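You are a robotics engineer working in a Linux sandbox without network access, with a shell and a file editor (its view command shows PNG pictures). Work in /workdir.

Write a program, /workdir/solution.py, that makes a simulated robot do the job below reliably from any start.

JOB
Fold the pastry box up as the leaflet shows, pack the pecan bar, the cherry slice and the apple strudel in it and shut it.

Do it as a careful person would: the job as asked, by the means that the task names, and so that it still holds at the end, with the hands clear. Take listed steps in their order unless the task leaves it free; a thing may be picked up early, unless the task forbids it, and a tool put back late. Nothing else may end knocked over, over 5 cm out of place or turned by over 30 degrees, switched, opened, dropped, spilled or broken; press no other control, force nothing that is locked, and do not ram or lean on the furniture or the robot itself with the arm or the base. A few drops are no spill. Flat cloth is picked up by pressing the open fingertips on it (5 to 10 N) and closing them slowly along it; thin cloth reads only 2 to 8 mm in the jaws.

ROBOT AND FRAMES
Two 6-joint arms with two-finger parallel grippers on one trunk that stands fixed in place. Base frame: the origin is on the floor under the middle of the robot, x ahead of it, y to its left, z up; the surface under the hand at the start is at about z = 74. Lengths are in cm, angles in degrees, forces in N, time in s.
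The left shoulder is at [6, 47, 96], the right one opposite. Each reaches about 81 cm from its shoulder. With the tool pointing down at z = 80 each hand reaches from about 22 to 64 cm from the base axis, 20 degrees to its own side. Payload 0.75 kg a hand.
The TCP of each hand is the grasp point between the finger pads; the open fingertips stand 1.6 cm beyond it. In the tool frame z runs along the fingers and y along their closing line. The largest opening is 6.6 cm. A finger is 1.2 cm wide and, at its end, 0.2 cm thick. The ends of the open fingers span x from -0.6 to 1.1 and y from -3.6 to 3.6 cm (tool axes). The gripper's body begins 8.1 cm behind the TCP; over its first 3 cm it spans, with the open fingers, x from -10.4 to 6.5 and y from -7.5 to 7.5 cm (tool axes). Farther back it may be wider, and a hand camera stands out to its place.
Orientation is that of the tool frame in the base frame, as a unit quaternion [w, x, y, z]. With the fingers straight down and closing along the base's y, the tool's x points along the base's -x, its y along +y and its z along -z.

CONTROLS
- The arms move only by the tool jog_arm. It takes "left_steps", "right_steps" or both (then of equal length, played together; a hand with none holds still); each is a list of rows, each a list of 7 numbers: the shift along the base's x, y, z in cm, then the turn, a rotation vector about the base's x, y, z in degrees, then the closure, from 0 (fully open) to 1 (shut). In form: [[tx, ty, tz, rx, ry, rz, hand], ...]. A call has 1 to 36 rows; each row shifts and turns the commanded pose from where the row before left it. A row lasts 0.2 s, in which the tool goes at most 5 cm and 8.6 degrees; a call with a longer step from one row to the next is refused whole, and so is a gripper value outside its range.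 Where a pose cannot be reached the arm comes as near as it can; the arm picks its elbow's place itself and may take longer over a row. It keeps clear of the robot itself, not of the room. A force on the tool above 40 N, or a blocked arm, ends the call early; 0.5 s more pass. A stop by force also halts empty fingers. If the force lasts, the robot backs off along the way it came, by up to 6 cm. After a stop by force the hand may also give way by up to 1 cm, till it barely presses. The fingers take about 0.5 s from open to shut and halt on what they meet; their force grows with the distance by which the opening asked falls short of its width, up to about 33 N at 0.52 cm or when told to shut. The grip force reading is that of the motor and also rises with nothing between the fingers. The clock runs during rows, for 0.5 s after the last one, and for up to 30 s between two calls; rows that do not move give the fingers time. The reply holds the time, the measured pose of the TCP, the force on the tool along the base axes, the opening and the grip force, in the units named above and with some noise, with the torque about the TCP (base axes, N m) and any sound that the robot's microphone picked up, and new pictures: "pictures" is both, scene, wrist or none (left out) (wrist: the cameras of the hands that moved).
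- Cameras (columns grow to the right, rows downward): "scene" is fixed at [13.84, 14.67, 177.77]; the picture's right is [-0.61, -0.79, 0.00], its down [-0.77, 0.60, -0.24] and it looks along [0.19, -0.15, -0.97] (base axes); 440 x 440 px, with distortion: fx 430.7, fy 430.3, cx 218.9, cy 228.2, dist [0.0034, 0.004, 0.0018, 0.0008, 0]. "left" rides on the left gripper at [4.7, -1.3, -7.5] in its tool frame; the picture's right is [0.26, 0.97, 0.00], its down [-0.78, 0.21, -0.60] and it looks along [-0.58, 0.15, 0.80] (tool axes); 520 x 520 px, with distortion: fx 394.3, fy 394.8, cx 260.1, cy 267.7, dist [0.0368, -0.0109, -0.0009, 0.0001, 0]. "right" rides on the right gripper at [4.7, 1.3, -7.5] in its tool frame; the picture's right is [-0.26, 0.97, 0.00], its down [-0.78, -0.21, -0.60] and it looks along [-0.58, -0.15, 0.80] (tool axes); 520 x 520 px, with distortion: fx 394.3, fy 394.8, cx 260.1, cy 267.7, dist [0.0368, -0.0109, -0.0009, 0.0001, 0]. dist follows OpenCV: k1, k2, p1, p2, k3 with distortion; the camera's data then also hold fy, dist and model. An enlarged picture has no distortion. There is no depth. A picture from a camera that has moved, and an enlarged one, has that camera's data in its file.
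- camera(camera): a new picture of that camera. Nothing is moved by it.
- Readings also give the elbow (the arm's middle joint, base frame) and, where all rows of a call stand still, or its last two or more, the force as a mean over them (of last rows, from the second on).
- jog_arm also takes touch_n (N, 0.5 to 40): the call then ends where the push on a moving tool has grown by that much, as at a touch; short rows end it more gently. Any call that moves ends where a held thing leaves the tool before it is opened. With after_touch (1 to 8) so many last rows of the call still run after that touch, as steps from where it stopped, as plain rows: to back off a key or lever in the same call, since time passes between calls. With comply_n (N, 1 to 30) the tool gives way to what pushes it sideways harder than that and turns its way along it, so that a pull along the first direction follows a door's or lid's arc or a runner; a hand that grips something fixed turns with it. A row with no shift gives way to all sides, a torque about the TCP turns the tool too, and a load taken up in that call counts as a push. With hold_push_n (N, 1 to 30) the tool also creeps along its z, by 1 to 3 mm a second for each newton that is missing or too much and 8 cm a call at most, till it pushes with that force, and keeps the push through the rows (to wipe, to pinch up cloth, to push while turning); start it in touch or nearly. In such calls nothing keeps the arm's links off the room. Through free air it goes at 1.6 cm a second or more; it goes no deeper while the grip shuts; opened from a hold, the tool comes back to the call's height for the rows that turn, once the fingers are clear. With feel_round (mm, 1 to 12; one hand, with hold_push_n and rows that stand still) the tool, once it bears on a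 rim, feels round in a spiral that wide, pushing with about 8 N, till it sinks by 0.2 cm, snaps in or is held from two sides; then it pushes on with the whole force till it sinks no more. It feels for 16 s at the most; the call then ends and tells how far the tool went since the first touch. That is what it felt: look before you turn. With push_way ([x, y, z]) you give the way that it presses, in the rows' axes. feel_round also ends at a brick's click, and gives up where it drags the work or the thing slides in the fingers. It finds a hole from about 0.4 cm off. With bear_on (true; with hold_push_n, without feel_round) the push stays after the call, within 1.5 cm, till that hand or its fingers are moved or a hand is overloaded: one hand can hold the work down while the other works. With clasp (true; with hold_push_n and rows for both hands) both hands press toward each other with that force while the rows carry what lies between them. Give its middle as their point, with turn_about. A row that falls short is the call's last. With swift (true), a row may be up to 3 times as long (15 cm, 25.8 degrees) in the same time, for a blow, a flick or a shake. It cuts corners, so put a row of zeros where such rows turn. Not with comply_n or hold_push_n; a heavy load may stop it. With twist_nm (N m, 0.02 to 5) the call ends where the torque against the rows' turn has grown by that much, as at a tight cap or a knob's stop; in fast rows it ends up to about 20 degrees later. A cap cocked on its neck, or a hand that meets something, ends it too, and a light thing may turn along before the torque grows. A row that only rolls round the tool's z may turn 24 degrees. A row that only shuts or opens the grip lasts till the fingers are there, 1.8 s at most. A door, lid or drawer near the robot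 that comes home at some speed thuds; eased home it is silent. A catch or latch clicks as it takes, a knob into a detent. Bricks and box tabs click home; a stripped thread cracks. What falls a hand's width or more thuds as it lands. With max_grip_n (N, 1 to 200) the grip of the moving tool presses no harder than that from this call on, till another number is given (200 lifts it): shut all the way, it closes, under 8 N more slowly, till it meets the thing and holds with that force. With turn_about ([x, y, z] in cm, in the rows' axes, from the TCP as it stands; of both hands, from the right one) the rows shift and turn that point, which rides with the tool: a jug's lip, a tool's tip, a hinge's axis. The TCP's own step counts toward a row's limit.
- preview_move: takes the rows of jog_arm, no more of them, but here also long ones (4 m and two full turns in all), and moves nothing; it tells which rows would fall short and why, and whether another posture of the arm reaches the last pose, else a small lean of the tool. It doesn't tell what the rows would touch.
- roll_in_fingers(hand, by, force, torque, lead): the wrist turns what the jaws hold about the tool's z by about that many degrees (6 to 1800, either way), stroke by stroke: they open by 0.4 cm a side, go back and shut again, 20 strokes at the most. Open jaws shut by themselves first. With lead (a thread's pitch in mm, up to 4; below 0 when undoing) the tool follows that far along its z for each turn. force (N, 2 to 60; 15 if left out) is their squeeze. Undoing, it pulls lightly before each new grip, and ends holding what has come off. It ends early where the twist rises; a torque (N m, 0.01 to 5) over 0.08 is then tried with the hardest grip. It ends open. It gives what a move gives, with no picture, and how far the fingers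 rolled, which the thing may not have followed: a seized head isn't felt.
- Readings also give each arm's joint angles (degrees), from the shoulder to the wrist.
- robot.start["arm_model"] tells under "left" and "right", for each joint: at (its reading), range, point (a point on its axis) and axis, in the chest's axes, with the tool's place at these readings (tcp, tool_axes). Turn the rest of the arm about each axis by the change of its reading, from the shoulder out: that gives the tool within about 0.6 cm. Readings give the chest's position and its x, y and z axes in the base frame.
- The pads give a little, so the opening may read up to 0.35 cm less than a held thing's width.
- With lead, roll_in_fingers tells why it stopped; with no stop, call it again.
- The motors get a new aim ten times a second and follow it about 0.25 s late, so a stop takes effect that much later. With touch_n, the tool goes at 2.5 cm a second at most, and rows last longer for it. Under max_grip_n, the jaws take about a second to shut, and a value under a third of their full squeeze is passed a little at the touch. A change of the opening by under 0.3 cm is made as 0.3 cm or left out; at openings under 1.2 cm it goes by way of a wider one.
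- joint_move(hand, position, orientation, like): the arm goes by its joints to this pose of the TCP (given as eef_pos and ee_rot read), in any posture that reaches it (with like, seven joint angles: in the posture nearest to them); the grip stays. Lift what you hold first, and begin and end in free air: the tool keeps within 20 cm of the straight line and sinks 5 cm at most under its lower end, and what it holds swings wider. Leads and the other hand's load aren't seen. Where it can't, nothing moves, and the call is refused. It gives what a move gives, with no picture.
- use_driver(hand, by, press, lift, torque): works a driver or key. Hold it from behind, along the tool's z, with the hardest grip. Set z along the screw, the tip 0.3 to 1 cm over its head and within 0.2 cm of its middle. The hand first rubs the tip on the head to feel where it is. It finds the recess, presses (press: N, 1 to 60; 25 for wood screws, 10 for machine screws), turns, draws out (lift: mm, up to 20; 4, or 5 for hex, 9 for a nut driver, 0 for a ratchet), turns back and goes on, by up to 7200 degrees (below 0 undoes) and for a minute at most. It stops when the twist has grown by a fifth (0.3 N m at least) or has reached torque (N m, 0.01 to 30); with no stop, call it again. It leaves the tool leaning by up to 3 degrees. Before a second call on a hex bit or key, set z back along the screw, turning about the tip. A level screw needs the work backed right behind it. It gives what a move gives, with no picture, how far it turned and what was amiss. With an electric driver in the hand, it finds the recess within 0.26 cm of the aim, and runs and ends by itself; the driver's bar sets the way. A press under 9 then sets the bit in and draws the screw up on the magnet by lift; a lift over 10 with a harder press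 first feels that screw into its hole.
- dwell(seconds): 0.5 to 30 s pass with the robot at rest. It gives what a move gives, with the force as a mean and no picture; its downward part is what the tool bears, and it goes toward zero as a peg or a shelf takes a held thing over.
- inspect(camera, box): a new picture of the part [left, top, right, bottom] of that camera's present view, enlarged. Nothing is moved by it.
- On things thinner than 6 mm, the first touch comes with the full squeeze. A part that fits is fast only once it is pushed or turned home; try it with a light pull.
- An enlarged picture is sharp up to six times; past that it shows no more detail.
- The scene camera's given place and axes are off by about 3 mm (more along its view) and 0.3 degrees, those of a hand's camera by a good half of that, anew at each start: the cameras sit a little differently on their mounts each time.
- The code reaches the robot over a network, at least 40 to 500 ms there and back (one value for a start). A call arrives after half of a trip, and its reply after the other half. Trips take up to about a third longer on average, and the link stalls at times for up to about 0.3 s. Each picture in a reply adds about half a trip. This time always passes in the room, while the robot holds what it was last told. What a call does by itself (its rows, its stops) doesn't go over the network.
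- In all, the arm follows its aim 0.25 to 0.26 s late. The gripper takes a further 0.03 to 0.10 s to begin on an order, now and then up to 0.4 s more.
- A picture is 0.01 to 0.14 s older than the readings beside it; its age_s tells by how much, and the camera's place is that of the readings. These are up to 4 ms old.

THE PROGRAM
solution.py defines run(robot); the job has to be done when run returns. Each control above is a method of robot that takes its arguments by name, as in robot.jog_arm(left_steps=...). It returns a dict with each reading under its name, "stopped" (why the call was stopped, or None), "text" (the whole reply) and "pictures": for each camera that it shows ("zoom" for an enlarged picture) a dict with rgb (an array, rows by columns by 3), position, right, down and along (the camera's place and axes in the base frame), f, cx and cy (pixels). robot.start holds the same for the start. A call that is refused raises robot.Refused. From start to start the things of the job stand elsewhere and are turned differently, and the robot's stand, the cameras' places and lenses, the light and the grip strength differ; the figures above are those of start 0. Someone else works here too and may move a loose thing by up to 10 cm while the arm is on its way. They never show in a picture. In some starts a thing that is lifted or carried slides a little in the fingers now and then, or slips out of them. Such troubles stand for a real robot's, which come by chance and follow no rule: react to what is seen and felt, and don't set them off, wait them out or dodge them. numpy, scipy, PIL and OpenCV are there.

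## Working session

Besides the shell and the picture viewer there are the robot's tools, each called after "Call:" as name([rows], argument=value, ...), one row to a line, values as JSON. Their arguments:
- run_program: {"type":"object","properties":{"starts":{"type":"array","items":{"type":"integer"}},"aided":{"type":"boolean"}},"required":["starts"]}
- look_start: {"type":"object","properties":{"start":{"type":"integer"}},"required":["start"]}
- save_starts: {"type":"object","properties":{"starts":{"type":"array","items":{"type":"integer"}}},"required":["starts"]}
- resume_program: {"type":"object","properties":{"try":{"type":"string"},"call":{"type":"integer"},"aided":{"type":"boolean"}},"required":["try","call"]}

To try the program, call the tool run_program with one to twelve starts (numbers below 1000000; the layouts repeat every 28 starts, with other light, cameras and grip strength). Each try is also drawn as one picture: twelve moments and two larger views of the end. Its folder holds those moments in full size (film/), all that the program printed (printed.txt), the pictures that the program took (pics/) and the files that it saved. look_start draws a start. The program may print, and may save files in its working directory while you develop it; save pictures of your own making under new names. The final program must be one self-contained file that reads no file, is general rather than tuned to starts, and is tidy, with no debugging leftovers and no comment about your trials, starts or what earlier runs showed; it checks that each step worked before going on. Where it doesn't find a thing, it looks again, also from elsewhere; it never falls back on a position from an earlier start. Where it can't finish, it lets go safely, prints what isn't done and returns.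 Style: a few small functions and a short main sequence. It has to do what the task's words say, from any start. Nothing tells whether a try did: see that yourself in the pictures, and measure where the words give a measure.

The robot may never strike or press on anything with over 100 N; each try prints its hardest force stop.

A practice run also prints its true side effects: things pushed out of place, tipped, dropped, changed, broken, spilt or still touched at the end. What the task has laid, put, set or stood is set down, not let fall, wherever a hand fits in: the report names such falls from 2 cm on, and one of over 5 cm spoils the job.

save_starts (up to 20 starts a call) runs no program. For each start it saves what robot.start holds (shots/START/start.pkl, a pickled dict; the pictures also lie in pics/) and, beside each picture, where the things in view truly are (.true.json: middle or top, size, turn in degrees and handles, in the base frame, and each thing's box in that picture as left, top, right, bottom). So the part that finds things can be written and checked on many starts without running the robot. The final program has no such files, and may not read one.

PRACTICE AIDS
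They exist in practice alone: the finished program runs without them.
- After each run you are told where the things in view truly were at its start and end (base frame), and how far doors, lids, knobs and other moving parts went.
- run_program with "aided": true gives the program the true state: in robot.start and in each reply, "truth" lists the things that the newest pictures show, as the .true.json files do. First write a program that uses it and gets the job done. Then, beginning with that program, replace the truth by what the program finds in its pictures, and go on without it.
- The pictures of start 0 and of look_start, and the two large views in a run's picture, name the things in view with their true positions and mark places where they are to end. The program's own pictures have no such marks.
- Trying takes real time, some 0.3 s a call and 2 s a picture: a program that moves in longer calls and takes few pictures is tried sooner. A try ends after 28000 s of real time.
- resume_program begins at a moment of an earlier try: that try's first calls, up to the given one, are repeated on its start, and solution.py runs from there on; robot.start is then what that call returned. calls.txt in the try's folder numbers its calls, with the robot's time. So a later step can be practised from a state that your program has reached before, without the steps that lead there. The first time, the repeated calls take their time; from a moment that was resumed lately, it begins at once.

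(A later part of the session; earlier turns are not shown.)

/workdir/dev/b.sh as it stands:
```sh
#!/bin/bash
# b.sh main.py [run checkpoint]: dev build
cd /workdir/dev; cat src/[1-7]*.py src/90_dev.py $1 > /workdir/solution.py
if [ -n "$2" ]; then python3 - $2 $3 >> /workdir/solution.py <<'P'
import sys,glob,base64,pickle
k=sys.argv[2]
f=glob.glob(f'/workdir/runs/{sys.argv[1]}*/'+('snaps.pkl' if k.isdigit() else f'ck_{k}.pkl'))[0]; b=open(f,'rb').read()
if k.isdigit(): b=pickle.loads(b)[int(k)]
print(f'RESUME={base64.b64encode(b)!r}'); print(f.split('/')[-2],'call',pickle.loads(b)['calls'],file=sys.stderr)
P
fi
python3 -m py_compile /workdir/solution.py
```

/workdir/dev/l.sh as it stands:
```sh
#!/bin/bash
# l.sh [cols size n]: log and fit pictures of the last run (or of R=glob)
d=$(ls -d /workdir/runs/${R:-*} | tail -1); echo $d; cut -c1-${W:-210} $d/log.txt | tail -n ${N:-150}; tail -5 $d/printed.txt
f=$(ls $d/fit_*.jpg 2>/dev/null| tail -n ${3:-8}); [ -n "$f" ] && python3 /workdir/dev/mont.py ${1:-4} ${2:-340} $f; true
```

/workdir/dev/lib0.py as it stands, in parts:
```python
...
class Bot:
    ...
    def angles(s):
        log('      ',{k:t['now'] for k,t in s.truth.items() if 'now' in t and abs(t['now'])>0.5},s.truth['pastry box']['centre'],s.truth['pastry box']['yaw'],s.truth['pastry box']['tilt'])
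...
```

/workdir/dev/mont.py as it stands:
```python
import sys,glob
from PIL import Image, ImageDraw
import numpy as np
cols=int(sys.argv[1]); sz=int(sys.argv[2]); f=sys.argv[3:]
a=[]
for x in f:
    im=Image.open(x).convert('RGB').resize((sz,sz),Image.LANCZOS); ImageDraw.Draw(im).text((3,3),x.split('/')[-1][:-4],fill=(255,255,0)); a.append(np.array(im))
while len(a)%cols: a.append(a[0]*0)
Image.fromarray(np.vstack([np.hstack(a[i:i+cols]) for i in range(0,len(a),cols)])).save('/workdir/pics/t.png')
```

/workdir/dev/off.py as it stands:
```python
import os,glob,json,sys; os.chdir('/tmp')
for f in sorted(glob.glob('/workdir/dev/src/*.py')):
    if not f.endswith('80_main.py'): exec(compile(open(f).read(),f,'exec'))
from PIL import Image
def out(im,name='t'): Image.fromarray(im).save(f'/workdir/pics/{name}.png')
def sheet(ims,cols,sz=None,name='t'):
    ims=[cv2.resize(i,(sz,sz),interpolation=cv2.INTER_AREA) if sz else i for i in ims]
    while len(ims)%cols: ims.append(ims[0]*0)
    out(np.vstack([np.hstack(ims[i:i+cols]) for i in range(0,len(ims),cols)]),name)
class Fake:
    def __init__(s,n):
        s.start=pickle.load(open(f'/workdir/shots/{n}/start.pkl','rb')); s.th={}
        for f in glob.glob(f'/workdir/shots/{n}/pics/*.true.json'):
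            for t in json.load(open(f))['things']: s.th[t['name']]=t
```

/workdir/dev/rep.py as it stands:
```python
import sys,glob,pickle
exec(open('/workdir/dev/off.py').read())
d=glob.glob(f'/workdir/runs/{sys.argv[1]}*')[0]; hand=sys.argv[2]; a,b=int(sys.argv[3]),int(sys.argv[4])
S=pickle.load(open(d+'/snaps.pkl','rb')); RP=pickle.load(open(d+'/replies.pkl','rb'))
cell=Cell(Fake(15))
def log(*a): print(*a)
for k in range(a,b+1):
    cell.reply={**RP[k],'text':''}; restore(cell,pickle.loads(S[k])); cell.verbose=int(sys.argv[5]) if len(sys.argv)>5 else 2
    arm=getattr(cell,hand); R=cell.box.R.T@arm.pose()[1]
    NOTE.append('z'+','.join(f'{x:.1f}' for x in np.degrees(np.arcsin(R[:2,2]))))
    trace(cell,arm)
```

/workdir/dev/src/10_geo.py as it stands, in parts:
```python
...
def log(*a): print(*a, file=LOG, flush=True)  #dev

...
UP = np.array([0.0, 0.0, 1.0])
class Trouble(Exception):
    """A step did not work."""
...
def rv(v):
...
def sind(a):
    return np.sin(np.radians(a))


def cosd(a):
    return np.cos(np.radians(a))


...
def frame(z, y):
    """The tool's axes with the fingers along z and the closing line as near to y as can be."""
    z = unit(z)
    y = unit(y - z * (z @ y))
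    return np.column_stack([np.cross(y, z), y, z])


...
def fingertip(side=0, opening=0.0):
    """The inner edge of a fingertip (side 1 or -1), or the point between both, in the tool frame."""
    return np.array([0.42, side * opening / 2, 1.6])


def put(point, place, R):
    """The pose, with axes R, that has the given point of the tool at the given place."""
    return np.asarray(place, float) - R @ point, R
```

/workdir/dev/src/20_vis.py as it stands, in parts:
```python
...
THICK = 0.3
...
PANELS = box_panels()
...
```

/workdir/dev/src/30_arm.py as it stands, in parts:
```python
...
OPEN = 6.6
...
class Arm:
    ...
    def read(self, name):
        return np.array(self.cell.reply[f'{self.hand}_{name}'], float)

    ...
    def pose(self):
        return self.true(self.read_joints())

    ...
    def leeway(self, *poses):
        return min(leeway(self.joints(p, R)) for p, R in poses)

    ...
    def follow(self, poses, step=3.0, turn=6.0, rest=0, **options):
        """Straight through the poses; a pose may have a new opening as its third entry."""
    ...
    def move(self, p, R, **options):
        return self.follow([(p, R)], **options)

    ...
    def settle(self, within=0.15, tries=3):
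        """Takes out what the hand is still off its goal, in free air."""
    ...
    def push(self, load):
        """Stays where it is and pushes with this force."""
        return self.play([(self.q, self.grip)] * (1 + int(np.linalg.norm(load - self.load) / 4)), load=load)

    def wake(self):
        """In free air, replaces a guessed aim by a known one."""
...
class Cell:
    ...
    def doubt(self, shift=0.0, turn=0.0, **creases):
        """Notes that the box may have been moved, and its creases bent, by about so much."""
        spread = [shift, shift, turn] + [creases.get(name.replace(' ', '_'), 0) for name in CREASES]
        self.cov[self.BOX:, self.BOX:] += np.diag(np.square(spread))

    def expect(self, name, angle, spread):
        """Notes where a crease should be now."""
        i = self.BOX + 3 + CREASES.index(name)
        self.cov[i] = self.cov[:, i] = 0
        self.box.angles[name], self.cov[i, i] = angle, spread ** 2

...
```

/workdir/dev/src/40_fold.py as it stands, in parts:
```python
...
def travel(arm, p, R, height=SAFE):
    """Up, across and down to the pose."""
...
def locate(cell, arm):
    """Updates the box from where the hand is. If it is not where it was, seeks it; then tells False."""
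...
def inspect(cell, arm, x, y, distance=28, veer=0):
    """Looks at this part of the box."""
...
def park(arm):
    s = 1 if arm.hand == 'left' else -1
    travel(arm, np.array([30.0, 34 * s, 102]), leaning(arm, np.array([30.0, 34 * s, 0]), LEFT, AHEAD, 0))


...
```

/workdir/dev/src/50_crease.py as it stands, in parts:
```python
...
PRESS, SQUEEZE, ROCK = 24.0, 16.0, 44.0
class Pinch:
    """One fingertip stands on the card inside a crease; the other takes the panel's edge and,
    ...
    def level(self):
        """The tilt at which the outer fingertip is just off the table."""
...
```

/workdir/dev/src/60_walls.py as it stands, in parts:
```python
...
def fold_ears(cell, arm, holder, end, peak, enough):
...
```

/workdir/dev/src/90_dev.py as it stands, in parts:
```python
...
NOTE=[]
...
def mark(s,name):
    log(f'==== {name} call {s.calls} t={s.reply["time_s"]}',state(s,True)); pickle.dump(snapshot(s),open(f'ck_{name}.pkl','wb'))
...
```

Call:
resume_program(try="034_start15", call=92, aided=true)

```text
start 15: the program ran to its end; ended at 324 s after 101 calls; force stops 0; side effects: none; picture: runs/040_start15/film.png
truly, at the start (base frame, cm): pastry box middle [40.1, 19.1, 74.1], turned 15.0 degrees; pecan bar middle [47.5, -34.0, 75.6], turned 115.0 degrees; pastry box inside top [40.1, 19.3, 74.3], turned 15.0 degrees; cherry slice middle [44.4, -27.3, 75.5], turned 115.0 degrees; apple strudel middle [41.2, -20.6, 75.8], turned 113.0 degrees; pastry box front wall middle [42.9, 8.3, 74.1], turned to -0.0 degrees (shut 90.0, open 0.0); pastry box left side middle [29.8, 16.4, 74.1], turned to 0.0 degrees (shut 90.0, open 0.0); pastry box wall top middle [43.6, 5.8, 74.1], turned to -0.0 degrees (shut 90.0, open 0.0); pastry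 box left front ear middle [32.7, 5.4, 74.1], turned to -0.0 degrees (shut 90.0, open 0.0); pastry box inner wall middle [44.2, 3.3, 74.1], turned to -0.0 degrees (shut 90.0, open 0.0); pastry box right side middle [50.4, 21.8, 74.1], turned to 0.0 degrees (shut 90.0, open 0.0); pastry box back wall middle [37.3, 29.9, 74.1], turned to -0.0 degrees (shut 90.0, open 0.0); pastry box right front ear middle [53.3, 10.7, 74.1], turned to -0.0 degrees (shut 90.0, open 0.0); pastry box left back ear middle [27.0, 27.2, 74.1], turned to 0.0 degrees (shut 90.0, open 0.0); pastry box right back ear middle [47.6, 32.5, 74.1], turned to 0.0 degrees (shut 90.0, open 0.0); pastry box lid middle [34.6, 40.2, 74.1], turned to 0.0 degrees (shut 90.0, open 0.0)
truly, at the end (base frame, cm): pastry box middle [36.4, 10.6, 74.2], turned -4.0 degrees; pecan bar middle [47.5, -34.0, 75.6], turned 115.0 degrees; pastry box inside top [36.5, 10.7, 74.3], turned -4.0 degrees; cherry slice middle [44.4, -27.3, 75.5], turned 115.0 degrees; apple strudel middle [41.2, -20.6, 75.8], turned 113.0 degrees; pastry box right side middle [47.1, 9.8, 74.2], turned to 0.2 degrees (shut 90.0, open 0.0); pastry box right back ear middle [47.8, 20.9, 74.2], turned to 0.5 degrees (shut 90.0, open 0.0); pastry box back wall middle [37.2, 21.7, 74.1], turned to -0.0 degrees (shut 90.0, open 0.0); pastry box right front ear middle [46.3, -1.6, 74.2], turned to 0.1 degrees (shut 90.0, open 0.0); pastry box front wall middle [35.7, -0.6, 74.2], turned to 0.1 degrees (shut 90.0, open 0.0); pastry box left side middle [27.5, 11.2, 76.3], turned to 74.4 degrees (shut 90.0, open 0.0); pastry box right lid wing middle [47.6, 32.0, 74.2], turned to 0.1 degrees (shut 90.0, open 0.0); pastry box wall top middle [35.5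, -3.2, 74.2], turned to -0.0 degrees (shut 90.0, open 0.0); pastry box left back ear middle [28.2, 22.3, 76.3], turned to -1.1 degrees (shut 90.0, open 0.0); box leaflet middle [71.7, 11.9, 87.3], turned -75.0 degrees; pastry box lid middle [37.9, 32.4, 74.1], turned to 0.0 degrees (shut 90.0, open 0.0)
truly, parts that move: pastry box front wall turns from 90 (shut) to 0 (open) degrees: -0 at the start, -0 to 0.2 on the way, 0.1 at the end; pastry box left side turns from 90 (shut) to 0 (open) degrees: 0 at the start, 0 to 75 on the way, 74.4 at the end; pastry box wall top turns from 90 (shut) to 0 (open) degrees: -0 at the start, -0 to -0 on the way, -0 at the end; pastry box left front ear turns from 90 (shut) to 0 (open) degrees: -0 at the start, -1.1 to -0 on the way, -1.1 at the end; pastry box inner wall turns from 90 (shut) to 0 (open) degrees: -0 at the start, -0 to -0 on the way, -0 at the end; pastry box right side turns from 90 (shut) to 0 (open) degrees: 0 at the start, 0 to 8.8 on the way, 0.2 at the end; pastry box back wall turns from 90 (shut) to 0 (open) degrees: -0 at the start, -0.1 to -0 on the way, -0 at the end; pastry box right front ear turns from 90 (shut) to 0 (open) degrees: -0 at the start, -0 to 0.1 on the way, 0.1 at the end
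```

```bash
cd /workdir/dev; ./l.sh 4 340 8
```

```text
/workdir/runs/040_start15
 96   look7 q=0.76 120 [120, 120, 120, 120] step [-0.1 -0.   0.   0.1 -0.1  0. ] err [1.3 0.6 1.1] 
114   look8 q=0.72 128 [128, 112, 112, 112] step [-0.   0.  -0.3  0.2 -0.2 -0. ] err [1.3 0.6 0.8] right=11±6(0)
125   look9 q=0.70 128 [60, 128, 128, 128] step [ 0.1 -0.  -0.1  0.2 -0.2 -0. ] err [1.3 0.4 1.6] right=18±5(0)
136   look10 q=0.69 126 [42, 126, 125, 123] step [ 0.1 -0.  -0.2  0.2 -0.1 -0. ] err [1.2 0.5 1.4] right=17±5(0)
146   look11 q=0.69 125 [42, 115, 125, 125] step [ 0.1 -0.  -0.2  0.3 -0.1 -0. ] err [1.2 0.4 1.2] right=18±5(0)
160   look12 q=0.68 119 [41, 119, 119, 119] step [ 0.  -0.  -0.3  0.3 -0.1 -0. ] err [1.2 0.4 0.9] right=17±5(0)
171   look13 q=0.67 119 [34, 119, 119, 119] step [ 0.1 -0.  -0.3  0.4 -0.2 -0. ] err [1.2 0.4 1.5] right=19±4(0)
182   look14 q=0.67 120 [43, 120, 118, 117] step [ 0.  -0.  -0.2  0.2 -0.1 -0. ] err [1.1 0.3 1.3] right=17±5(0)
193   look15 q=0.68 122 [39, 122, 120, 119] step [ 0.1 -0.  -0.2  0.3 -0.1 -0. ] err [1.2 0.4 1.1] right=17±5(0)
Traceback (most recent call last):
  File "solution.py", line 1049, in run
    try: main(cell)
         ~~~~^^^^^^
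  File "solution.py", line 1056, in main
    crease(cell,'right',3,4.5,134,70); cell.mark('right')
    ~~~~~~^^^^^^^^^^^^^^^^^^^^^^^^^^^
  File "solution.py", line 915, in crease
    raise Trouble(f'the {name} panel does not stay up')
<run_path>.Trouble: the right panel does not stay up

==== end call 193 t 323.2 left=74.4 @36.4,10.6,-4
```

```bash
cd /workdir/dev; python3 rep.py 040 left 96 125 | cut -c1-150
```

```text
96l 10.1,3.1,11.4 e0.1,0.1,0.1 F1,-1,3 M0.2,0.2,-0.1 r0.0,-0.2,-0.2 w6.59/0 z0.2,0.0 left=75.0 @39.1,11.7,-2  
97l 10.1,3.2,1.3 e0.1,0.2,0.1 F2,-1,3 M0.2,0.2,0.0 r0.0,-0.1,0.1 w6.59/0 z1.1,0.0   
98l 10.0,3.1,1.1 e-0.0,0.1,-0.1 F-10,7,2 M-0.1,-0.2,-0.0 r0.3,0.3,0.1 w6.59/0 z0.7,0.3   
99l 10.3,2.9,0.5 e0.3,-0.1,0.1 F-3,3,5 M0.1,0.3,-0.0 r-0.2,-0.4,0.0 w6.59/0 z1.4,-0.2   
100l 10.3,2.9,0.5 e0.3,-0.1,0.2 F4,-3,27 M0.2,0.9,-0.1 r-0.2,-0.4,0.2 w6.59/0 z1.4,-0.2   
101l 10.3,2.9,0.4 e0.2,-0.1,0.2 F-4,3,23 M-0.1,0.3,0.0 r-0.5,-0.3,0.2 w6.53/0 z-0.1,-0.5   
102l 10.3,2.9,0.4 e0.2,-0.1,0.2 F-4,4,24 M-0.0,0.3,0.0 r-0.4,-0.4,0.4 w6.53/0 z-0.7,-0.4   
103l 10.3,2.9,0.3 e0.2,-0.1,0.1 F-4,3,23 M-0.1,0.3,-0.0 r-0.2,-0.4,0.5 w6.53/0 z-1.4,-0.2   
104l 10.3,2.9,0.3 e0.3,-0.0,0.1 F-7,4,24 M-0.1,0.3,-0.0 r-0.4,-0.3,0.6 w6.56/0 z-2.2,-0.5   
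105l 10.3,2.9,0.3 e0.2,-0.1,0.2 F-10,7,24 M-0.1,-1.0,0.1 r0.1,-0.6,0.5 w6.56/0 z-2.6,0.1   
106l 10.1,3.0,0.3 e0.1,-0.0,0.1 F7,2,19 M-0.0,-0.7,0.1 r0.0,-0.3,0.4 w6.59/0 z-2.2,0.0   
107l 9.8,3.0,0.3 e-0.1,-0.0,0.2 F3,3,21 M-0.1,0.1,-0.0 r-0.1,-0.2,0.1 w6.05/0 z-2.3,-0.1   
108l 9.7,3.0,0.3 e0.1,0.0,0.1 F16,-6,21 M0.3,0.5,-0.1 r-0.2,-0.3,0.0 w5.92/16 z-2.2,-0.2   
109l 9.5,3.0,0.7 e0.1,0.1,0.2 F16,-4,20 M0.2,0.7,-0.1 r-0.6,0.2,0.0 w5.79/16 z4.3,-0.6 right=8.8 @38.6,11.8,-2  
110l 8.9,3.0,1.0 e-0.4,0.0,0.1 F10,-1,24 M0.2,0.6,-0.0 r-0.2,0.6,0.0 w4.96/0 z10.9,-0.2   
111l 9.3,2.8,1.1 e-0.4,-0.2,0.1 F-8,6,21 M-0.1,0.6,-0.1 r0.2,0.6,-0.5 w6.59/1 z10.9,0.1  @38.0,11.8,-2  
112l 10.7,2.7,1.1 e-0.0,-0.3,0.2 F-2,1,4 M0.0,0.2,0.0 r-0.1,-0.0,-0.5 w6.59/0 z11.5,-0.2   
113l 10.8,3.1,11.3 e0.1,0.1,-0.0 F-12,7,-1 M-0.0,-0.2,-0.0 r0.0,-0.2,-0.1 w6.56/0 z0.2,0.0   
114l 10.8,3.1,11.3 e0.1,0.1,-0.0 F-12,7,-1 M-0.0,-0.2,-0.0 r0.0,-0.2,-0.1 w6.56/0 z0.2,0.0   
115l 10.0,3.1,1.2 e-0.1,0.1,-0.0 F2,0,3 M0.1,0.2,-0.0 r-0.1,0.2,-0.1 w6.56/0 z2.8,-0.1   
116l 9.9,3.1,0.6 e-0.1,0.1,0.1 F0,1,9 M0.1,0.5,-0.0 r0.1,0.4,-0.2 w6.59/1 z2.6,0.0   
117l 9.9,3.1,0.6 e-0.1,0.1,0.1 F-7,6,29 M-0.1,0.5,-0.1 r0.2,0.2,-0.3 w6.56/0 z2.8,0.2   
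118l 9.9,3.2,0.6 e-0.2,0.2,0.2 F1,7,33 M-0.0,0.5,-0.2 r0.2,0.2,-0.3 w6.46/0 z2.8,0.2   
119l 9.6,3.2,0.6 e-0.3,0.2,0.1 F9,-1,28 M0.1,0.7,-0.2 r0.4,0.7,-0.3 w5.92/0 z2.3,0.4   
120l 9.3,3.1,0.5 e-0.2,0.1,0.1 F12,-2,23 M0.2,0.7,-0.1 r0.2,0.5,-0.5 w5.34/0 z2.5,0.2   
121l 9.0,3.1,0.6 e-0.1,0.1,0.1 F12,-2,22 M0.1,0.6,-0.1 r-0.1,0.3,-0.4 w4.74/0 z2.7,-0.1   
122l 9.4,3.0,0.6 e-0.4,-0.0,0.1 F-11,6,21 M-0.0,0.6,-0.1 r0.4,0.8,-0.6 w6.59/0 z2.2,0.3   
123l 10.1,3.0,0.6 e-0.3,-0.1,0.1 F-9,7,7 M0.2,0.3,-0.1 r0.2,0.5,-0.6 w6.59/0 z2.5,0.2   
124l 10.2,3.1,10.8 e-0.2,-0.1,-0.6 F1,-3,-5 M-0.0,-0.2,0.0 r0.5,0.3,-0.2 w6.59/0 z-0.3,0.5   
125l 10.2,3.1,10.8 e-0.2,-0.1,-0.6 F1,-3,-5 M-0.0,-0.2,0.0 r0.5,0.3,-0.2 w6.59/0 z-0.3,0.5   
```

View /workdir/runs/040_start15/fit_0125.jpg

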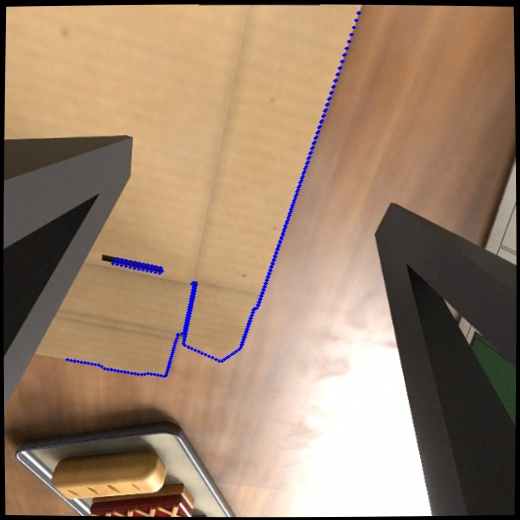

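```bash
cd /workdir/dev; cat > m1.py <<'E'
def main(cell):
    L,Rr=cell.left,cell.right
    cell.verbose=0
    s=Pinch(cell,'right',3,4.5); arm=L; PRESS=24; SQ=16
    tilt=1
    arm.follow([s.pose(tilt, OPEN, s.width + 0.5), s.pose(tilt, OPEN, 0.8)], step=1.2)
    arm.settle()
    arm.move(*s.pose(tilt, OPEN), step=0.4)
    arm.push(-PRESS * UP)
    tilt=s.level(); load=-PRESS * (UP + 0.25 * s.out)
    cell.verbose=2
    arm.move(*s.pose(tilt, OPEN), rest=2, load=load)
    arm.grip=1-4.4/OPEN
    arm.move(*s.pose(tilt, 6.1), rest=5, max_grip_n=SQ)
    w=arm.read('opening')
    for t in (4,10,16,22,28,34):
        NOTE.append(f'a{t:.0f}')
        arm.move(*s.pose(t, w-4.5*(1-cosd(1.35*t))), turn=2, rest=1)
E
./b.sh m1.py 040 96
```

```text
040_start15 call 96
```

Call:
resume_program(try="040_start15", call=96, aided=true)

```text
start 15: the program ran to its end; ended at 201 s after 15 calls; force stops 0; side effects: bake box is still touched; picture: runs/041_start15/film.png
truly, at the start (base frame, cm): pastry box middle [40.1, 19.1, 74.1], turned 15.0 degrees; pecan bar middle [47.5, -34.0, 75.6], turned 115.0 degrees; pastry box inside top [40.1, 19.3, 74.3], turned 15.0 degrees; cherry slice middle [44.4, -27.3, 75.5], turned 115.0 degrees; apple strudel middle [41.2, -20.6, 75.8], turned 113.0 degrees; pastry box front wall middle [42.9, 8.3, 74.1], turned to -0.0 degrees (shut 90.0, open 0.0); pastry box left side middle [29.8, 16.4, 74.1], turned to 0.0 degrees (shut 90.0, open 0.0); pastry box wall top middle [43.6, 5.8, 74.1], turned to -0.0 degrees (shut 90.0, open 0.0); pastry box left front ear middle [32.7, 5.4, 74.1], turned to -0.0 degrees (shut 90.0, open 0.0); pastry box inner wall middle [44.2, 3.3, 74.1], turned to -0.0 degrees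 (shut 90.0, open 0.0); pastry box right side middle [50.4, 21.8, 74.1], turned to 0.0 degrees (shut 90.0, open 0.0); pastry box back wall middle [37.3, 29.9, 74.1], turned to -0.0 degrees (shut 90.0, open 0.0); pastry box right front ear middle [53.3, 10.7, 74.1], turned to -0.0 degrees (shut 90.0, open 0.0); pastry box left back ear middle [27.0, 27.2, 74.1], turned to 0.0 degrees (shut 90.0, open 0.0); pastry box right back ear middle [47.6, 32.5, 74.1], turned to 0.0 degrees (shut 90.0, open 0.0); pastry box lid middle [34.6, 40.2, 74.1], turned to 0.0 degrees (shut 90.0, open 0.0)
truly, at the end (base frame, cm): pastry box middle [39.0, 11.7, 74.1], turned -2.0 degrees; pecan bar middle [47.5, -34.0, 75.6], turned 115.0 degrees; pastry box inside top [39.0, 11.8, 74.3], turned -2.0 degrees; cherry slice middle [44.4, -27.3, 75.5], turned 115.0 degrees; apple strudel middle [41.2, -20.6, 75.8], turned 113.0 degrees; pastry box right side middle [49.6, 11.3, 74.4], turned to 6.3 degrees (shut 90.0, open 0.0); pastry box right back ear middle [49.9, 22.4, 74.4], turned to 0.5 degrees (shut 90.0, open 0.0); pastry box back wall middle [39.3, 22.8, 74.2], turned to 0.1 degrees (shut 90.0, open 0.0); pastry box right front ear middle [49.2, -0.1, 74.4], turned to 0.0 degrees (shut 90.0, open 0.0); pastry box front wall middle [38.6, 0.5, 74.2], turned to 0.3 degrees (shut 90.0, open 0.0); pastry box left side middle [30.0, 12.0, 76.3], turned to 74.8 degrees (shut 90.0, open 0.0); pastry box wall top middle [38.5, -2.1, 74.2], turned to -0.0 degrees (shut 90.0, open 0.0); pastry box left back ear middle [30.3, 23.1, 76.3], turned to -1.2 degrees (shut 90.0, open 0.0); pastry box right lid wing middle [49.4, 33.5, 74.2], turned to 0.1 degrees (shut 90.0, open 0.0); pastry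 box lid middle [39.7, 33.5, 74.2], turned to -0.1 degrees (shut 90.0, open 0.0); pastry box inner wall middle [38.4, -4.6, 74.2], turned to -0.0 degrees (shut 90.0, open 0.0)
truly, parts that move: pastry box front wall turns from 90 (shut) to 0 (open) degrees: -0 at the start, -0 to 0.3 on the way, 0.3 at the end; pastry box left side turns from 90 (shut) to 0 (open) degrees: 0 at the start, 0 to 75 on the way, 74.8 at the end; pastry box wall top turns from 90 (shut) to 0 (open) degrees: -0 at the start, -0 to -0 on the way, -0 at the end; pastry box left front ear turns from 90 (shut) to 0 (open) degrees: -0 at the start, -1.1 to -0 on the way, -1.1 at the end; pastry box inner wall turns from 90 (shut) to 0 (open) degrees: -0 at the start, -0 to -0 on the way, -0 at the end; pastry box right side turns from 90 (shut) to 0 (open) degrees: 0 at the start, 0 to 17.3 on the way, 6.3 at the end; pastry box back wall turns from 90 (shut) to 0 (open) degrees: -0 at the start, -0.1 to 0.1 on the way, 0.1 at the end; pastry box right front ear turns from 90 (shut) to 0 (open) degrees: -0 at the start, -0 to 0.1 on the way, 0 at the end
```

```bash
cd /workdir/dev; ./l.sh 4 340 8
```

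```text
/workdir/runs/041_start15
104l 10.1,3.2,0.4 e0.0,0.2,0.2 F12,-4,20 M0.1,0.8,-0.1 r-0.0,-0.0,0.1 w6.56/0  left=74.9 @39.2,11.7,-2 
105l 9.9,3.2,0.4 e0.1,0.2,0.2 F2,3,18 M-0.2,0.2,0.0 r-0.2,-0.3,0.1 w6.27/16   
106l 9.9,3.2,0.7 e0.0,0.2,0.2 F13,-3,20 M0.1,0.8,-0.0 r-0.0,0.3,0.1 w6.27/15 a4 right=8.2 
107l 9.8,3.2,1.1 e-0.0,0.2,0.2 F12,-3,19 M0.3,0.6,-0.1 r-0.2,-0.1,0.1 w6.18/16 a10 right=17.3 
108l 9.0,3.1,1.1 e-0.6,0.1,-0.0 F1,1,24 M0.2,0.6,-0.1 r0.3,0.8,-0.3 w4.35/0 a16 right=6.3 
109l 8.9,3.1,1.3 e-0.4,0.1,-0.0 F4,-0,21 M0.2,0.5,0.0 r0.2,0.9,-0.2 w4.29/0 a22  
110l 8.8,3.2,1.5 e-0.3,0.1,-0.0 F5,0,20 M0.0,0.3,-0.0 r0.1,0.8,-0.0 w4.26/0 a28  
111l 8.6,3.2,1.7 e-0.2,0.2,0.1 F7,-3,17 M-0.1,0.2,-0.0 r-0.2,0.6,0.3 w4.22/0 a34  
==== end call 111 t 201.1 left=74.8 right=6.3 @39.0,11.7,-2
```

```bash
cd /workdir/dev; cat > src/50_crease.py <<'E'


# ---------------------------------------------------------------- creasing a panel that lies on the table
PRESS, SQUEEZE, ROCK = 24.0, 16.0, 44.0


def rest_angle(peak):
    """Where a crease springs back to after it was bent this far."""
    return 0.62 * max(0, peak - 12)


def bend(box, name):
    return box.angles[name] + (name == 'inner') * box.angles['top']


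class Pinch:
    """One fingertip stands on the card inside a crease; the other takes the panel's edge and,
    as the hand rocks inward and shuts, carries it up and over."""

    def __init__(self, cell, name, along, width):
        self.cell, self.arm, self.name, self.along, self.width = cell, cell.left, name, along, width
        self.aim()
        self.side = max((1, -1), key=self.room)

    def aim(self):
        parent, point, axis, _ = PANELS['top' if self.name == 'inner' else self.name]
        box = self.cell.box
        self.angle = angle = bend(box, self.name)
        self.out = box.R @ np.cross(UP, [*axis, 0])
        self.inset = min(OPEN - 0.45 - self.width * cosd(max(0, angle - 8)) - angle / 150, 0.85 * self.width)
        self.anchor = box.point([*(point + np.abs(axis) * self.along), THICK], parent) - self.inset * self.out
        self.load = -PRESS * (UP + 0.25 * self.out)

    def room(self, side):
        self.side = side
        return self.arm.leeway(self.pose(0, OPEN, 6), self.lookout(),
                               *[self.pose(tilt, 4) for tilt in np.linspace(0, ROCK, 9)])

    def pose(self, tilt, opening, lift=0.0):
        R = rv(tilt * np.cross(self.out, UP)) @ frame(-UP, self.side * self.out)
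        return put(fingertip(-self.side, opening), self.anchor + lift * UP, R)

    def lookout(self):
        """A pose from which the camera sees the panel aslant."""
        p, R = self.pose(15, OPEN, 11)
        return p - 5 * self.out, R

    def opening_for(self, angle, tilt):
        """The opening at which the outer finger has the panel at this angle."""
        r = np.linspace(0, self.width, 200)
        u = r * cosd(angle) + THICK / 2 * sind(angle) + self.inset
        z = r * sind(angle) - THICK / 2 * (cosd(angle) + 1)
        across, up = u * cosd(tilt) + z * sind(tilt), z * cosd(tilt) - u * sind(tilt)
        return (across - 0.05 * up)[up >= 0].max(initial=0.4)

    def planted(self):
        p, R = self.arm.pose()
        return p + R @ fingertip(-self.side, self.arm.read('opening'))

    def plant(self):
        """Stands the inner fingertip on the card, the outer one just off the table. Gives the tilt."""
        arm, tilt, axis = self.arm, 1.0, np.cross(self.out, UP)
        arm.wake()
        arm.follow([self.pose(tilt, OPEN, 6), self.pose(tilt, OPEN, 0.8)], step=1.6)
        arm.settle()
        arm.move(*self.pose(tilt, OPEN), step=0.4)
        arm.push(-PRESS * UP)
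        on_one = arm.read('torque') @ axis
        while self.angle < 22 and tilt > -7:
            arm.move(*self.pose(tilt - 0.7, OPEN), rest=1)
            if arm.read('torque') @ axis > on_one + 0.8:
                break
            tilt -= 0.7
        arm.move(*self.pose(tilt, OPEN), rest=2, load=self.load)
        return tilt

    def pry(self, tilt):
        """Bites the edge of a low panel and rocks till it slips. Gives the tilt and the angle reached."""
        arm, level, reached = self.arm, tilt, 0
        arm.grip = 1 - 4.2 / OPEN
        arm.move(*self.pose(tilt, 6.1), rest=5, max_grip_n=SQUEEZE)
        while tilt < 32 and arm.read('opening') > 4.6:
            reached = self.angle + (tilt - level + 3) * 6.1 / self.width
            tilt += 6
            if not arm.move(*self.pose(tilt, arm.read('opening') - 0.1), turn=2, rest=1):
                break
        return tilt, reached

    def close(self, tilt, peak):
        """Shuts the fingers on a raised panel, rocking inward. Gives the tilt and the angle reached."""
        arm, opening, asked = self.arm, OPEN, OPEN
        for _ in range(24):
            goal = self.opening_for(92 + (peak - 92) * tilt / ROCK, tilt)
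            if opening > asked + 0.25 or opening < goal + 0.2:
                if tilt >= ROCK:
                    break
                tilt = min(ROCK, tilt + 7)
                goal = self.opening_for(92 + (peak - 92) * tilt / ROCK, tilt)
            asked = max(goal - 0.1, opening - 0.7)
            NOTE.append(f'a{tilt:.0f} ask{asked:.1f} goal{goal:.1f}')  #dev
            if not arm.follow([(*self.pose(tilt, opening - 0.2), asked)], turn=2, rest=2, max_grip_n=SQUEEZE):
                arm.push(self.load)
            opening = arm.read('opening')
        return tilt, peak

    def fold(self, peak):
        arm, tilt = self.arm, self.plant()
        first = self.planted()
        tilt, reached = self.pry(tilt) if self.angle < 30 else self.close(tilt, peak)
        arm.grip = 1 - arm.read('opening') / OPEN
        arm.follow([(*self.pose(tilt, OPEN), OPEN)], step=0.3, rest=2, load=-0.6 * PRESS * UP)
        self.cell.box.p += (self.planted() - first) * [1, 1, 0]
        arm.push(np.zeros(3))
        arm.follow([self.pose(tilt, OPEN, 6), self.lookout()])
        return max(self.angle, rest_angle(reached))


def crease(cell, name, along, width, peak, enough):
    """Folds a panel over, as often as it takes till it stays at enough degrees."""
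    arm = cell.left
    for _ in range(10):
        if bend(cell.box, name) >= enough:
            return
        pinch = Pinch(cell, name, along, width)
        if np.linalg.norm(arm.goal()[0] - pinch.lookout()[0]) > 4:
            travel(arm, *pinch.lookout())
            if not locate(cell, arm):
                continue
            pinch.aim()
        angle = pinch.fold(peak)
        log('   expect', name, round(angle))  #dev
        cell.doubt(0.8, 2.5)
        for part in ('top', 'inner') if name == 'inner' else (name,):
            cell.expect(part, *((angle / 2, 6) if name == 'inner' else (angle, 8 + angle / 6)))
        locate(cell, arm)
    raise Trouble(f'the {name} panel does not stay up')
E
cat > m1.py <<'E'
def main(cell):
    L,Rr=cell.left,cell.right
    cell.verbose=0; L.guessed=Rr.guessed=True; L.trim*=0
    crease(cell,'right',3,4.5,134,70); cell.mark('right')
    crease(cell,'inner',0,5.0,100,12); cell.mark('inner')
    park(L)
    inspect(cell,Rr,0,-5,34); inspect(cell,Rr,0,-8,24,30); cell.mark('calibrated')
    cell.verbose=1
    fold_ears(cell,L,Rr,'back',150,66); cell.mark('back ears')
E
./b.sh m1.py 034 carried
```

```text
034_start15 call 92
```

Call:
resume_program(try="034_start15", call=92, aided=true)

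```text
start 15: the program ran to its end; ended at 453 s after 179 calls; force stops 0; side effects: bake box left side is still touched; picture: runs/042_start15/film.png
truly, at the start (base frame, cm): pastry box middle [40.1, 19.1, 74.1], turned 15.0 degrees; pecan bar middle [47.5, -34.0, 75.6], turned 115.0 degrees; pastry box inside top [40.1, 19.3, 74.3], turned 15.0 degrees; cherry slice middle [44.4, -27.3, 75.5], turned 115.0 degrees; apple strudel middle [41.2, -20.6, 75.8], turned 113.0 degrees; pastry box front wall middle [42.9, 8.3, 74.1], turned to -0.0 degrees (shut 90.0, open 0.0); pastry box left side middle [29.8, 16.4, 74.1], turned to 0.0 degrees (shut 90.0, open 0.0); pastry box wall top middle [43.6, 5.8, 74.1], turned to -0.0 degrees (shut 90.0, open 0.0); pastry box left front ear middle [32.7, 5.4, 74.1], turned to -0.0 degrees (shut 90.0, open 0.0); pastry box inner wall middle [44.2, 3.3, 74.1], turned to -0.0 degrees (shut 90.0, open 0.0); pastry box right side middle [50.4, 21.8, 74.1], turned to 0.0 degrees (shut 90.0, open 0.0); pastry box back wall middle [37.3, 29.9, 74.1], turned to -0.0 degrees (shut 90.0, open 0.0); pastry box right front ear middle [53.3, 10.7, 74.1], turned to -0.0 degrees (shut 90.0, open 0.0); pastry box left back ear middle [27.0, 27.2, 74.1], turned to 0.0 degrees (shut 90.0, open 0.0); pastry box right back ear middle [47.6, 32.5, 74.1], turned to 0.0 degrees (shut 90.0, open 0.0); pastry box lid middle [34.6, 40.2, 74.1], turned to 0.0 degrees (shut 90.0, open 0.0)
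truly, at the end (base frame, cm): pastry box middle [26.7, 12.0, 74.2], turned 0.0 degrees; pecan bar middle [47.5, -34.0, 75.6], turned 115.0 degrees; pastry box inside top [26.7, 12.2, 74.3], turned 0.0 degrees; cherry slice middle [44.4, -27.3, 75.5], turned 115.0 degrees; apple strudel middle [41.2, -20.6, 75.8], turned 113.0 degrees; pastry box right side middle [37.4, 12.0, 74.6], turned to 12.2 degrees (shut 90.0, open 0.0); pastry box right back ear middle [37.3, 23.2, 74.6], turned to 0.5 degrees (shut 90.0, open 0.0); pastry box back wall middle [26.7, 23.2, 74.2], turned to -0.0 degrees (shut 90.0, open 0.0); pastry box left side middle [17.9, 12.0, 76.4], turned to 79.8 degrees (shut 90.0, open 0.0); pastry box right front ear middle [37.3, 0.6, 74.6], turned to 0.0 degrees (shut 90.0, open 0.0); pastry box front wall middle [26.7, 0.9, 74.2], turned to 0.1 degrees (shut 90.0, open 0.0); pastry box left back ear middle [17.9, 23.2, 76.4], turned to -0.1 degrees (shut 90.0, open 0.0); pastry box wall top middle [26.7, -1.7, 74.2], turned to -0.1 degrees (shut 90.0, open 0.0); pastry box left front ear middle [18.0, 0.6, 76.4], turned to 1.3 degrees (shut 90.0, open 0.0); pastry box inner wall middle [26.7, -4.3, 74.2], turned to -0.1 degrees (shut 90.0, open 0.0); pastry box lid middle [26.7, 33.9, 74.1], turned to 0.0 degrees (shut 90.0, open 0.0)
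truly, parts that move: pastry box front wall turns from 90 (shut) to 0 (open) degrees: -0 at the start, -0 to 0.3 on the way, 0.1 at the end; pastry box left side turns from 90 (shut) to 0 (open) degrees: 0 at the start, 0 to 90 on the way, 79.8 at the end; pastry box wall top turns from 90 (shut) to 0 (open) degrees: -0 at the start, -0.1 to -0 on the way, -0.1 at the end; pastry box left front ear turns from 90 (shut) to 0 (open) degrees: -0 at the start, -1.1 to 1.5 on the way, 1.3 at the end; pastry box inner wall turns from 90 (shut) to 0 (open) degrees: -0 at the start, -0.1 to -0 on the way, -0.1 at the end; pastry box right side turns from 90 (shut) to 0 (open) degrees: 0 at the start, 0 to 31.2 on the way, 12.2 at the end; pastry box back wall turns from 90 (shut) to 0 (open) degrees: -0 at the start, -0.1 to 0.1 on the way, -0 at the end; pastry box right front ear turns from 90 (shut) to 0 (open) degrees: -0 at the start, -0 to 0.1 on the way, 0 at the end
```

```bash
cd /workdir/dev; ./l.sh 4 340 8
```

```text
/workdir/runs/042_start15
 96   look7 q=0.79 130 [130, 130, 130, 130] step [ 0.  -0.  -0.1  0.1 -0.1  0. ] err [1.2 0.6 1. ] 
   expect right 5
113   look8 q=0.78 131 [129, 131, 131, 131] step [ 0.1  0.  -0.1 -0.1 -0.1 -0. ] err [1.3 0.5 1. ] right=5±2(6)
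   expect right 13
131   look9 q=0.78 124 [17, 124, 124, 124] step [ 0.   0.1 -0.2 -1.2  0.  -0. ] err [1.4 0.5 0.8] right=8±2(10)
   expect right 10
148   look10 q=0.76 121 [22, 121, 121, 121] step [ 0.   0.  -0.1 -1.1 -0.  -0. ] err [1.3 0.4 0.7] right=9±2(10)
   expect right 11
168   look11 q=0.76 116 [15, 116, 116, 116] step [ 0.   0.1 -0.2 -1.5  0.1 -0. ] err [1.3 0.4 1.5] right=9±2(10)
   expect right 11
186   look12 q=0.76 116 [17, 116, 116, 116] step [ 0.   0.  -0.3 -1.4  0.1 -0. ] err [1.3 0.5 1.2] right=9±2(11)
   expect right 11
203   look13 q=0.75 116 [16, 116, 116, 116] step [ 0.   0.  -0.5 -1.3  0.  -0. ] err [1.3 0.4 0.8] right=10±2(12)
   expect right 12
220   look14 q=0.74 113 [14, 113, 113, 113] step [ 0.   0.  -0.3 -1.3  0.1 -0. ] err [1.3 0.3 1.5] right=10±2(12)
   expect right 10
237   look15 q=0.75 118 [18, 118, 118, 118] step [ 0.   0.  -0.4 -1.1  0.1 -0. ] err [1.3 0.3 1.1] right=11±2(12)
   expect right 12
254   look16 q=0.76 124 [64, 124, 124, 123] step [ 0.   0.   2.  -0.9 -0.  -0. ] err [1.3 0.3 1. ] left=75±1(78) LFE=-0±0(2) right=10±2(12)
   expect right 12
271   look17 q=0.78 130 [123, 130, 130, 129] step [ 0.   0.   2.  -0.5 -0.1 -0. ] err [1.4 0.4 1. ] left=75±1(80) right=11±2(12)
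Traceback (most recent call last):
  File "solution.py", line 1073, in run
    try: main(cell)
         ~~~~^^^^^^
  File "solution.py", line 1080, in main
    crease(cell,'right',3,4.5,134,70); cell.mark('right')
    ~~~~~~^^^^^^^^^^^^^^^^^^^^^^^^^^^
  File "solution.py", line 939, in crease
    raise Trouble(f'the {name} panel does not stay up')
<run_path>.Trouble: the right panel does not stay up

==== end call 271 t 452.6 left=79.8 right=12.2 @26.7,12.0,0
```

```bash
cd /workdir/dev; python3 rep.py 042 left 116 130 | cut -c1-150; python3 rep.py 042 left 153 165 | cut -c1-150; echo; cut -c1-150 ../runs/032*/log.txt | head -50
```

```text
116l 10.1,3.1,0.5 e0.0,0.1,0.1 F2,0,29 M-0.1,0.9,-0.0 r-0.2,0.0,-0.1 w6.59/0 z1.0,-0.2 left=74.7 right=6.3 @38.7,11.6,-2  
117l 10.1,3.1,0.4 e0.0,0.1,0.1 F-9,6,26 M-0.1,0.4,-0.1 r-0.1,0.1,-0.2 w6.59/0 z0.2,-0.1   
118l 10.1,3.1,0.4 e0.0,0.1,0.1 F-8,5,25 M-0.1,0.5,-0.1 r0.0,0.1,-0.1 w6.59/0 z-0.5,0.0   
119l 10.1,3.1,0.4 e0.0,0.1,0.1 F-7,6,25 M-0.0,0.5,-0.0 r0.1,0.3,-0.1 w6.59/0 z-1.4,0.1   
120l 10.1,3.1,0.3 e0.0,0.1,0.1 F-9,6,25 M-0.0,0.5,-0.1 r0.2,0.2,0.1 w6.59/0 z-2.0,0.2   
121l 10.2,3.1,0.3 e0.1,0.1,0.1 F-12,7,25 M-0.2,-1.0,0.0 r0.4,-0.1,0.1 w6.50/0 z-2.4,0.4   
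122l 10.1,3.1,0.3 e0.0,0.1,0.1 F8,-2,20 M0.1,0.4,-0.1 r0.1,-0.1,0.0 w6.53/0 z-1.7,0.1   
123l 9.9,3.1,0.3 e0.0,0.1,0.1 F12,-4,17 M0.1,0.5,-0.1 r-0.0,-0.1,-0.1 w5.98/15 z-1.7,-0.0 right=6.7  
124l 9.8,3.1,0.7 e0.1,0.1,0.2 F5,0,18 M-0.2,0.3,-0.1 r-0.3,-0.3,-0.1 w5.92/16 z4.5,-0.3 right=15.4  
125l 9.7,3.2,1.0 e0.1,0.2,0.2 F11,-5,18 M0.2,0.7,0.0 r-0.4,0.1,-0.0 w5.86/14 z10.1,-0.4 right=23.2  
126l 9.6,3.2,1.2 e0.1,0.2,0.1 F14,-4,18 M0.3,0.5,0.0 r-0.3,0.2,0.2 w5.02/12 z16.0,-0.2 right=27.5 @38.2,11.6,-2  
127l 9.2,3.2,1.3 e0.2,0.2,0.1 F11,-4,17 M0.3,0.5,0.1 r-0.5,0.4,0.3 w4.45/6 z21.8,-0.4 right=29.0 @37.6,11.7,-2  
128l 9.7,3.1,1.7 e-0.1,0.1,0.2 F-10,8,21 M-0.1,0.5,-0.1 r0.2,0.5,-0.1 w6.56/0 z21.7,0.2 right=9.7 @37.1,11.7,-2  
129l 10.1,3.0,1.8 e0.0,-0.0,0.2 F-5,4,4 M0.2,0.2,0.1 r0.2,0.1,-0.1 w6.59/0 z22.1,0.1   
130l 5.2,3.0,12.0 e0.0,-0.1,-0.2 F8,-7,-4 M-0.1,-0.2,-0.0 r0.1,0.2,-0.1 w6.59/0 z14.8,0.0   
153l 9.9,3.1,0.5 e-0.2,0.1,0.1 F-7,5,6 M0.2,0.2,-0.1 r0.1,0.2,0.0 w6.59/0 z0.8,0.1 left=74.1 right=10.2 @35.9,11.7,-2  
154l 10.0,3.1,0.5 e-0.1,0.1,0.1 F-1,2,28 M0.2,0.9,-0.1 r-0.0,0.2,-0.3 w6.59/0 z0.8,-0.1   
155l 10.0,3.1,0.4 e-0.2,0.1,0.1 F-9,8,27 M-0.1,0.5,-0.1 r0.1,0.0,-0.3 w6.59/0 z0.3,0.1   
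156l 10.0,3.1,0.4 e-0.1,0.1,0.1 F-8,6,27 M-0.1,0.5,-0.1 r0.4,0.4,-0.4 w6.59/0 z-0.8,0.4   
157l 10.0,3.1,0.3 e-0.2,0.1,0.1 F-7,6,24 M-0.0,0.4,-0.1 r-0.1,0.1,-0.3 w6.59/0 z-1.2,-0.1   
158l 10.0,3.1,0.3 e-0.1,0.1,0.1 F-7,5,25 M-0.0,0.5,-0.1 r0.0,0.2,-0.2 w6.59/0 z-2.0,0.0   
159l 10.0,3.1,0.3 e-0.1,0.0,0.1 F-9,6,26 M-0.2,-0.7,-0.0 r0.4,-0.2,-0.2 w6.56/0 z-2.3,0.4   
160l 10.0,3.1,0.3 e-0.1,0.1,0.1 F9,-3,19 M0.1,0.6,-0.1 r0.2,-0.0,-0.2 w6.56/0 z-1.8,0.2   
161l 9.8,3.1,0.3 e-0.1,0.1,0.1 F10,-4,19 M0.1,0.6,-0.1 r0.1,-0.2,-0.2 w6.11/15 z-1.6,0.1 right=11.1  
162l 9.7,3.1,0.7 e-0.1,0.1,0.1 F10,-3,18 M0.1,0.6,-0.0 r-0.3,-0.1,-0.3 w6.05/16 z4.3,-0.3 right=19.6  
163l 9.6,3.1,0.9 e-0.1,0.1,0.1 F9,-2,19 M0.1,0.4,-0.1 r-0.2,0.1,0.0 w5.12/14 z10.1,-0.2 right=24.5 @35.4,11.7,-2  
164l 9.2,3.2,1.1 e-0.0,0.2,0.1 F10,-3,17 M0.3,0.5,0.1 r-0.6,0.3,0.5 w4.38/6 z15.9,-0.5 right=27.5 @34.7,11.8,-2  
165l 9.7,3.0,1.4 e-0.2,0.0,0.1 F-7,6,23 M0.2,0.8,-0.1 r0.1,0.6,-0.2 w6.59/0 z15.6,0.0 right=10.4 @34.2,11.8,-3  

 10   look2 q=0.81 146 [98, 146, 146, 146] step [ 0.  -0.  -0.1  0.2  0.1  0. ] err [1.1 0.8 1.9] 
==== above call 10 t=19.2  @40.1,19.1,15
inset 1.649990796747003
11l -10.1,0.2,1.1 e-0.0,0.2,-0.0 F1,-1,3 w6.59/0   
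12l -10.0,-0.0,1.1 e0.1,-0.0,-0.0 F-1,3,3 w6.59/0   
13l -9.9,-0.1,0.6 e0.1,-0.1,0.3 F-3,7,10 w6.59/0   
14l -9.9,-0.2,0.6 e0.2,-0.2,0.3 F-4,8,25 w6.56/0   
15l -9.9,-0.2,0.5 e0.2,-0.1,0.3 F1,-3,20 w6.59/0   
16l -9.9,-0.1,0.4 e0.2,-0.1,0.2 F2,-3,18 w6.59/0   
17l -9.9,-0.1,0.4 e0.2,-0.1,0.3 F3,-5,16 w6.56/0   
18l -9.8,-0.1,0.4 e0.2,-0.1,0.2 F-7,1,10 w6.53/0   
19l -9.5,-0.0,0.4 e0.3,-0.0,0.2 F-8,5,18 w6.08/6 a-2 ask5.9 goal1.8  
20l -9.4,-0.0,0.4 e-0.0,-0.0,0.2 F-11,9,26 w6.08/10 a-2 ask5.4 goal1.8  
21l -9.3,-0.1,0.8 e-0.1,-0.1,0.3 F-13,9,27 w6.02/10 a5 ask5.4 goal1.8 left=10.2 
22l -9.2,-0.1,1.2 e-0.2,-0.1,0.3 F-13,8,27 w5.95/10 a12 ask5.3 goal1.7 left=19.9 
23l -9.0,-0.1,1.5 e-0.3,-0.1,0.3 F-13,7,27 w5.86/9 a19 ask5.2 goal1.6 left=29.2 
24l -8.8,-0.1,1.9 e-0.4,-0.2,0.3 F-11,5,26 w5.70/9 a26 ask5.2 goal1.4 left=38.8 
25l -8.3,-0.1,2.0 e-0.3,-0.2,0.2 F-12,5,24 w5.06/0 a33 ask5.0 goal1.3 left=15.5 
26l -8.1,-0.1,1.9 e-0.5,-0.1,0.2 F-11,3,25 w4.45/0 a33 ask4.4 goal1.3  
27l -7.8,-0.1,1.7 e-0.6,-0.2,0.2 F-14,4,24 w3.71/0 a33 ask3.8 goal1.3  
28l -7.3,-0.1,1.4 e-0.5,-0.1,0.1 F-7,-2,24 w2.78/0 a33 ask3.0 goal1.3  
29l -7.0,-0.1,1.2 e-0.7,-0.1,0.2 F-15,6,26 w2.14/0 a33 ask2.1 goal1.3  @40.6,19.4,14 
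30l -6.6,-0.1,1.0 e-0.8,-0.1,0.2 F-16,7,25 w1.34/0 a33 ask1.4 goal1.3  
31l -6.1,-0.1,0.9 e-0.8,-0.1,0.2 F-16,6,26 w0.70/0 a40 ask1.0 goal1.1  
32l -5.6,-0.1,0.8 e-0.7,-0.2,0.3 F-15,5,28 w0.61/0 a44 ask0.9 goal1.0  @41.2,19.6,14 
35l -6.8,-0.0,2.9 e0.2,-0.0,0.3 F5,-5,10 w6.46/0   @42.1,19.9,15 
36l -6.9,-0.0,2.9 e0.2,-0.0,0.3 F2,-2,2 w6.56/0   
37l -7.8,-0.1,11.3 e0.1,-0.1,0.0 F4,-8,-3 w6.59/0   
 38   look3 q=0.82 170 [20, 170, 170, 170] step [-0.  -0.   0.6  2.   0.7  0. ] err [1.  0.8 2.5] left=16±3(16)
inset 1.712174208441295
39l -10.0,0.2,1.3 e0.0,0.2,-0.0 F-1,2,4 w6.59/0   
40l -9.8,-0.2,1.3 e0.2,-0.2,0.0 F-1,3,3 w6.59/0   
41l -9.9,0.0,1.2 e0.0,0.0,-0.1 F4,-6,-5 w6.59/0   
42l -9.9,0.0,0.7 e0.1,0.0,0.3 F-2,3,12 w6.59/0   
43l -9.9,0.0,0.7 e0.1,0.0,0.3 F-4,6,27 w6.56/0   
44l -9.8,-0.0,0.7 e0.1,0.0,0.3 F-7,2,26 w6.46/0   
45l -9.6,-0.0,0.7 e0.1,-0.0,0.2 F-10,8,24 w5.98/3 a3 ask5.9 goal1.8  
46l -9.5,-0.1,0.7 e-0.2,-0.1,0.3 F-12,8,27 w5.95/9 a3 ask5.3 goal1.8 left=15.9 
47l -9.1,-0.1,1.1 e0.0,-0.1,0.3 F-7,1,25 w5.73/10 a10 ask5.2 goal1.8 left=25.5 @42.6,19.9,15 
48l -8.9,-0.1,1.4 e-0.2,-0.1,0.3 F-12,6,24 w5.63/9 a17 ask5.0 goal1.7 left=35.1 
49l -8.7,-0.2,1.7 e-0.3,-0.2,0.3 F-12,6,26 w5.47/9 a24 ask4.9 goal1.5 left=44.8 
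50l -8.4,-0.2,2.0 e-0.4,-0.2,0.4 F-12,5,26 w5.28/9 a31 ask4.8 goal1.4 left=54.6 
51l -8.1,-0.2,2.2 e-0.5,-0.2,0.4 F-13,4,25 w5.09/10 a38 ask4.6 goal1.2 left=63.9 
52l -7.8,-0.2,2.4 e-0.6,-0.2,0.4 F-12,3,26 w4.86/10 a44 ask4.4 goal1.0 left=71.8 
54l -8.0,-0.1,2.9 e-0.1,-0.1,0.3 F2,-3,10 w6.43/0  left=36.6 @43.2,20.1,15 
55l -8.0,-0.1,2.9 e-0.1,-0.1,0.3 F1,-0,1 w6.50/0   
56l -8.8,-0.1,11.4 e-0.1,-0.1,0.1 F4,-8,-2 w6.56/0   
 57   look4 q=0.72 160 [21, 160, 160, 160] step [-0.1 -0.  -0.5  1.   0.3  0. ] err [1.  0.8 1.9] 
inset 2.2809678116118532
58l -9.3,0.1,1.3 e0.1,0.1,0.0 F0,-1,4 w6.56/0   
```

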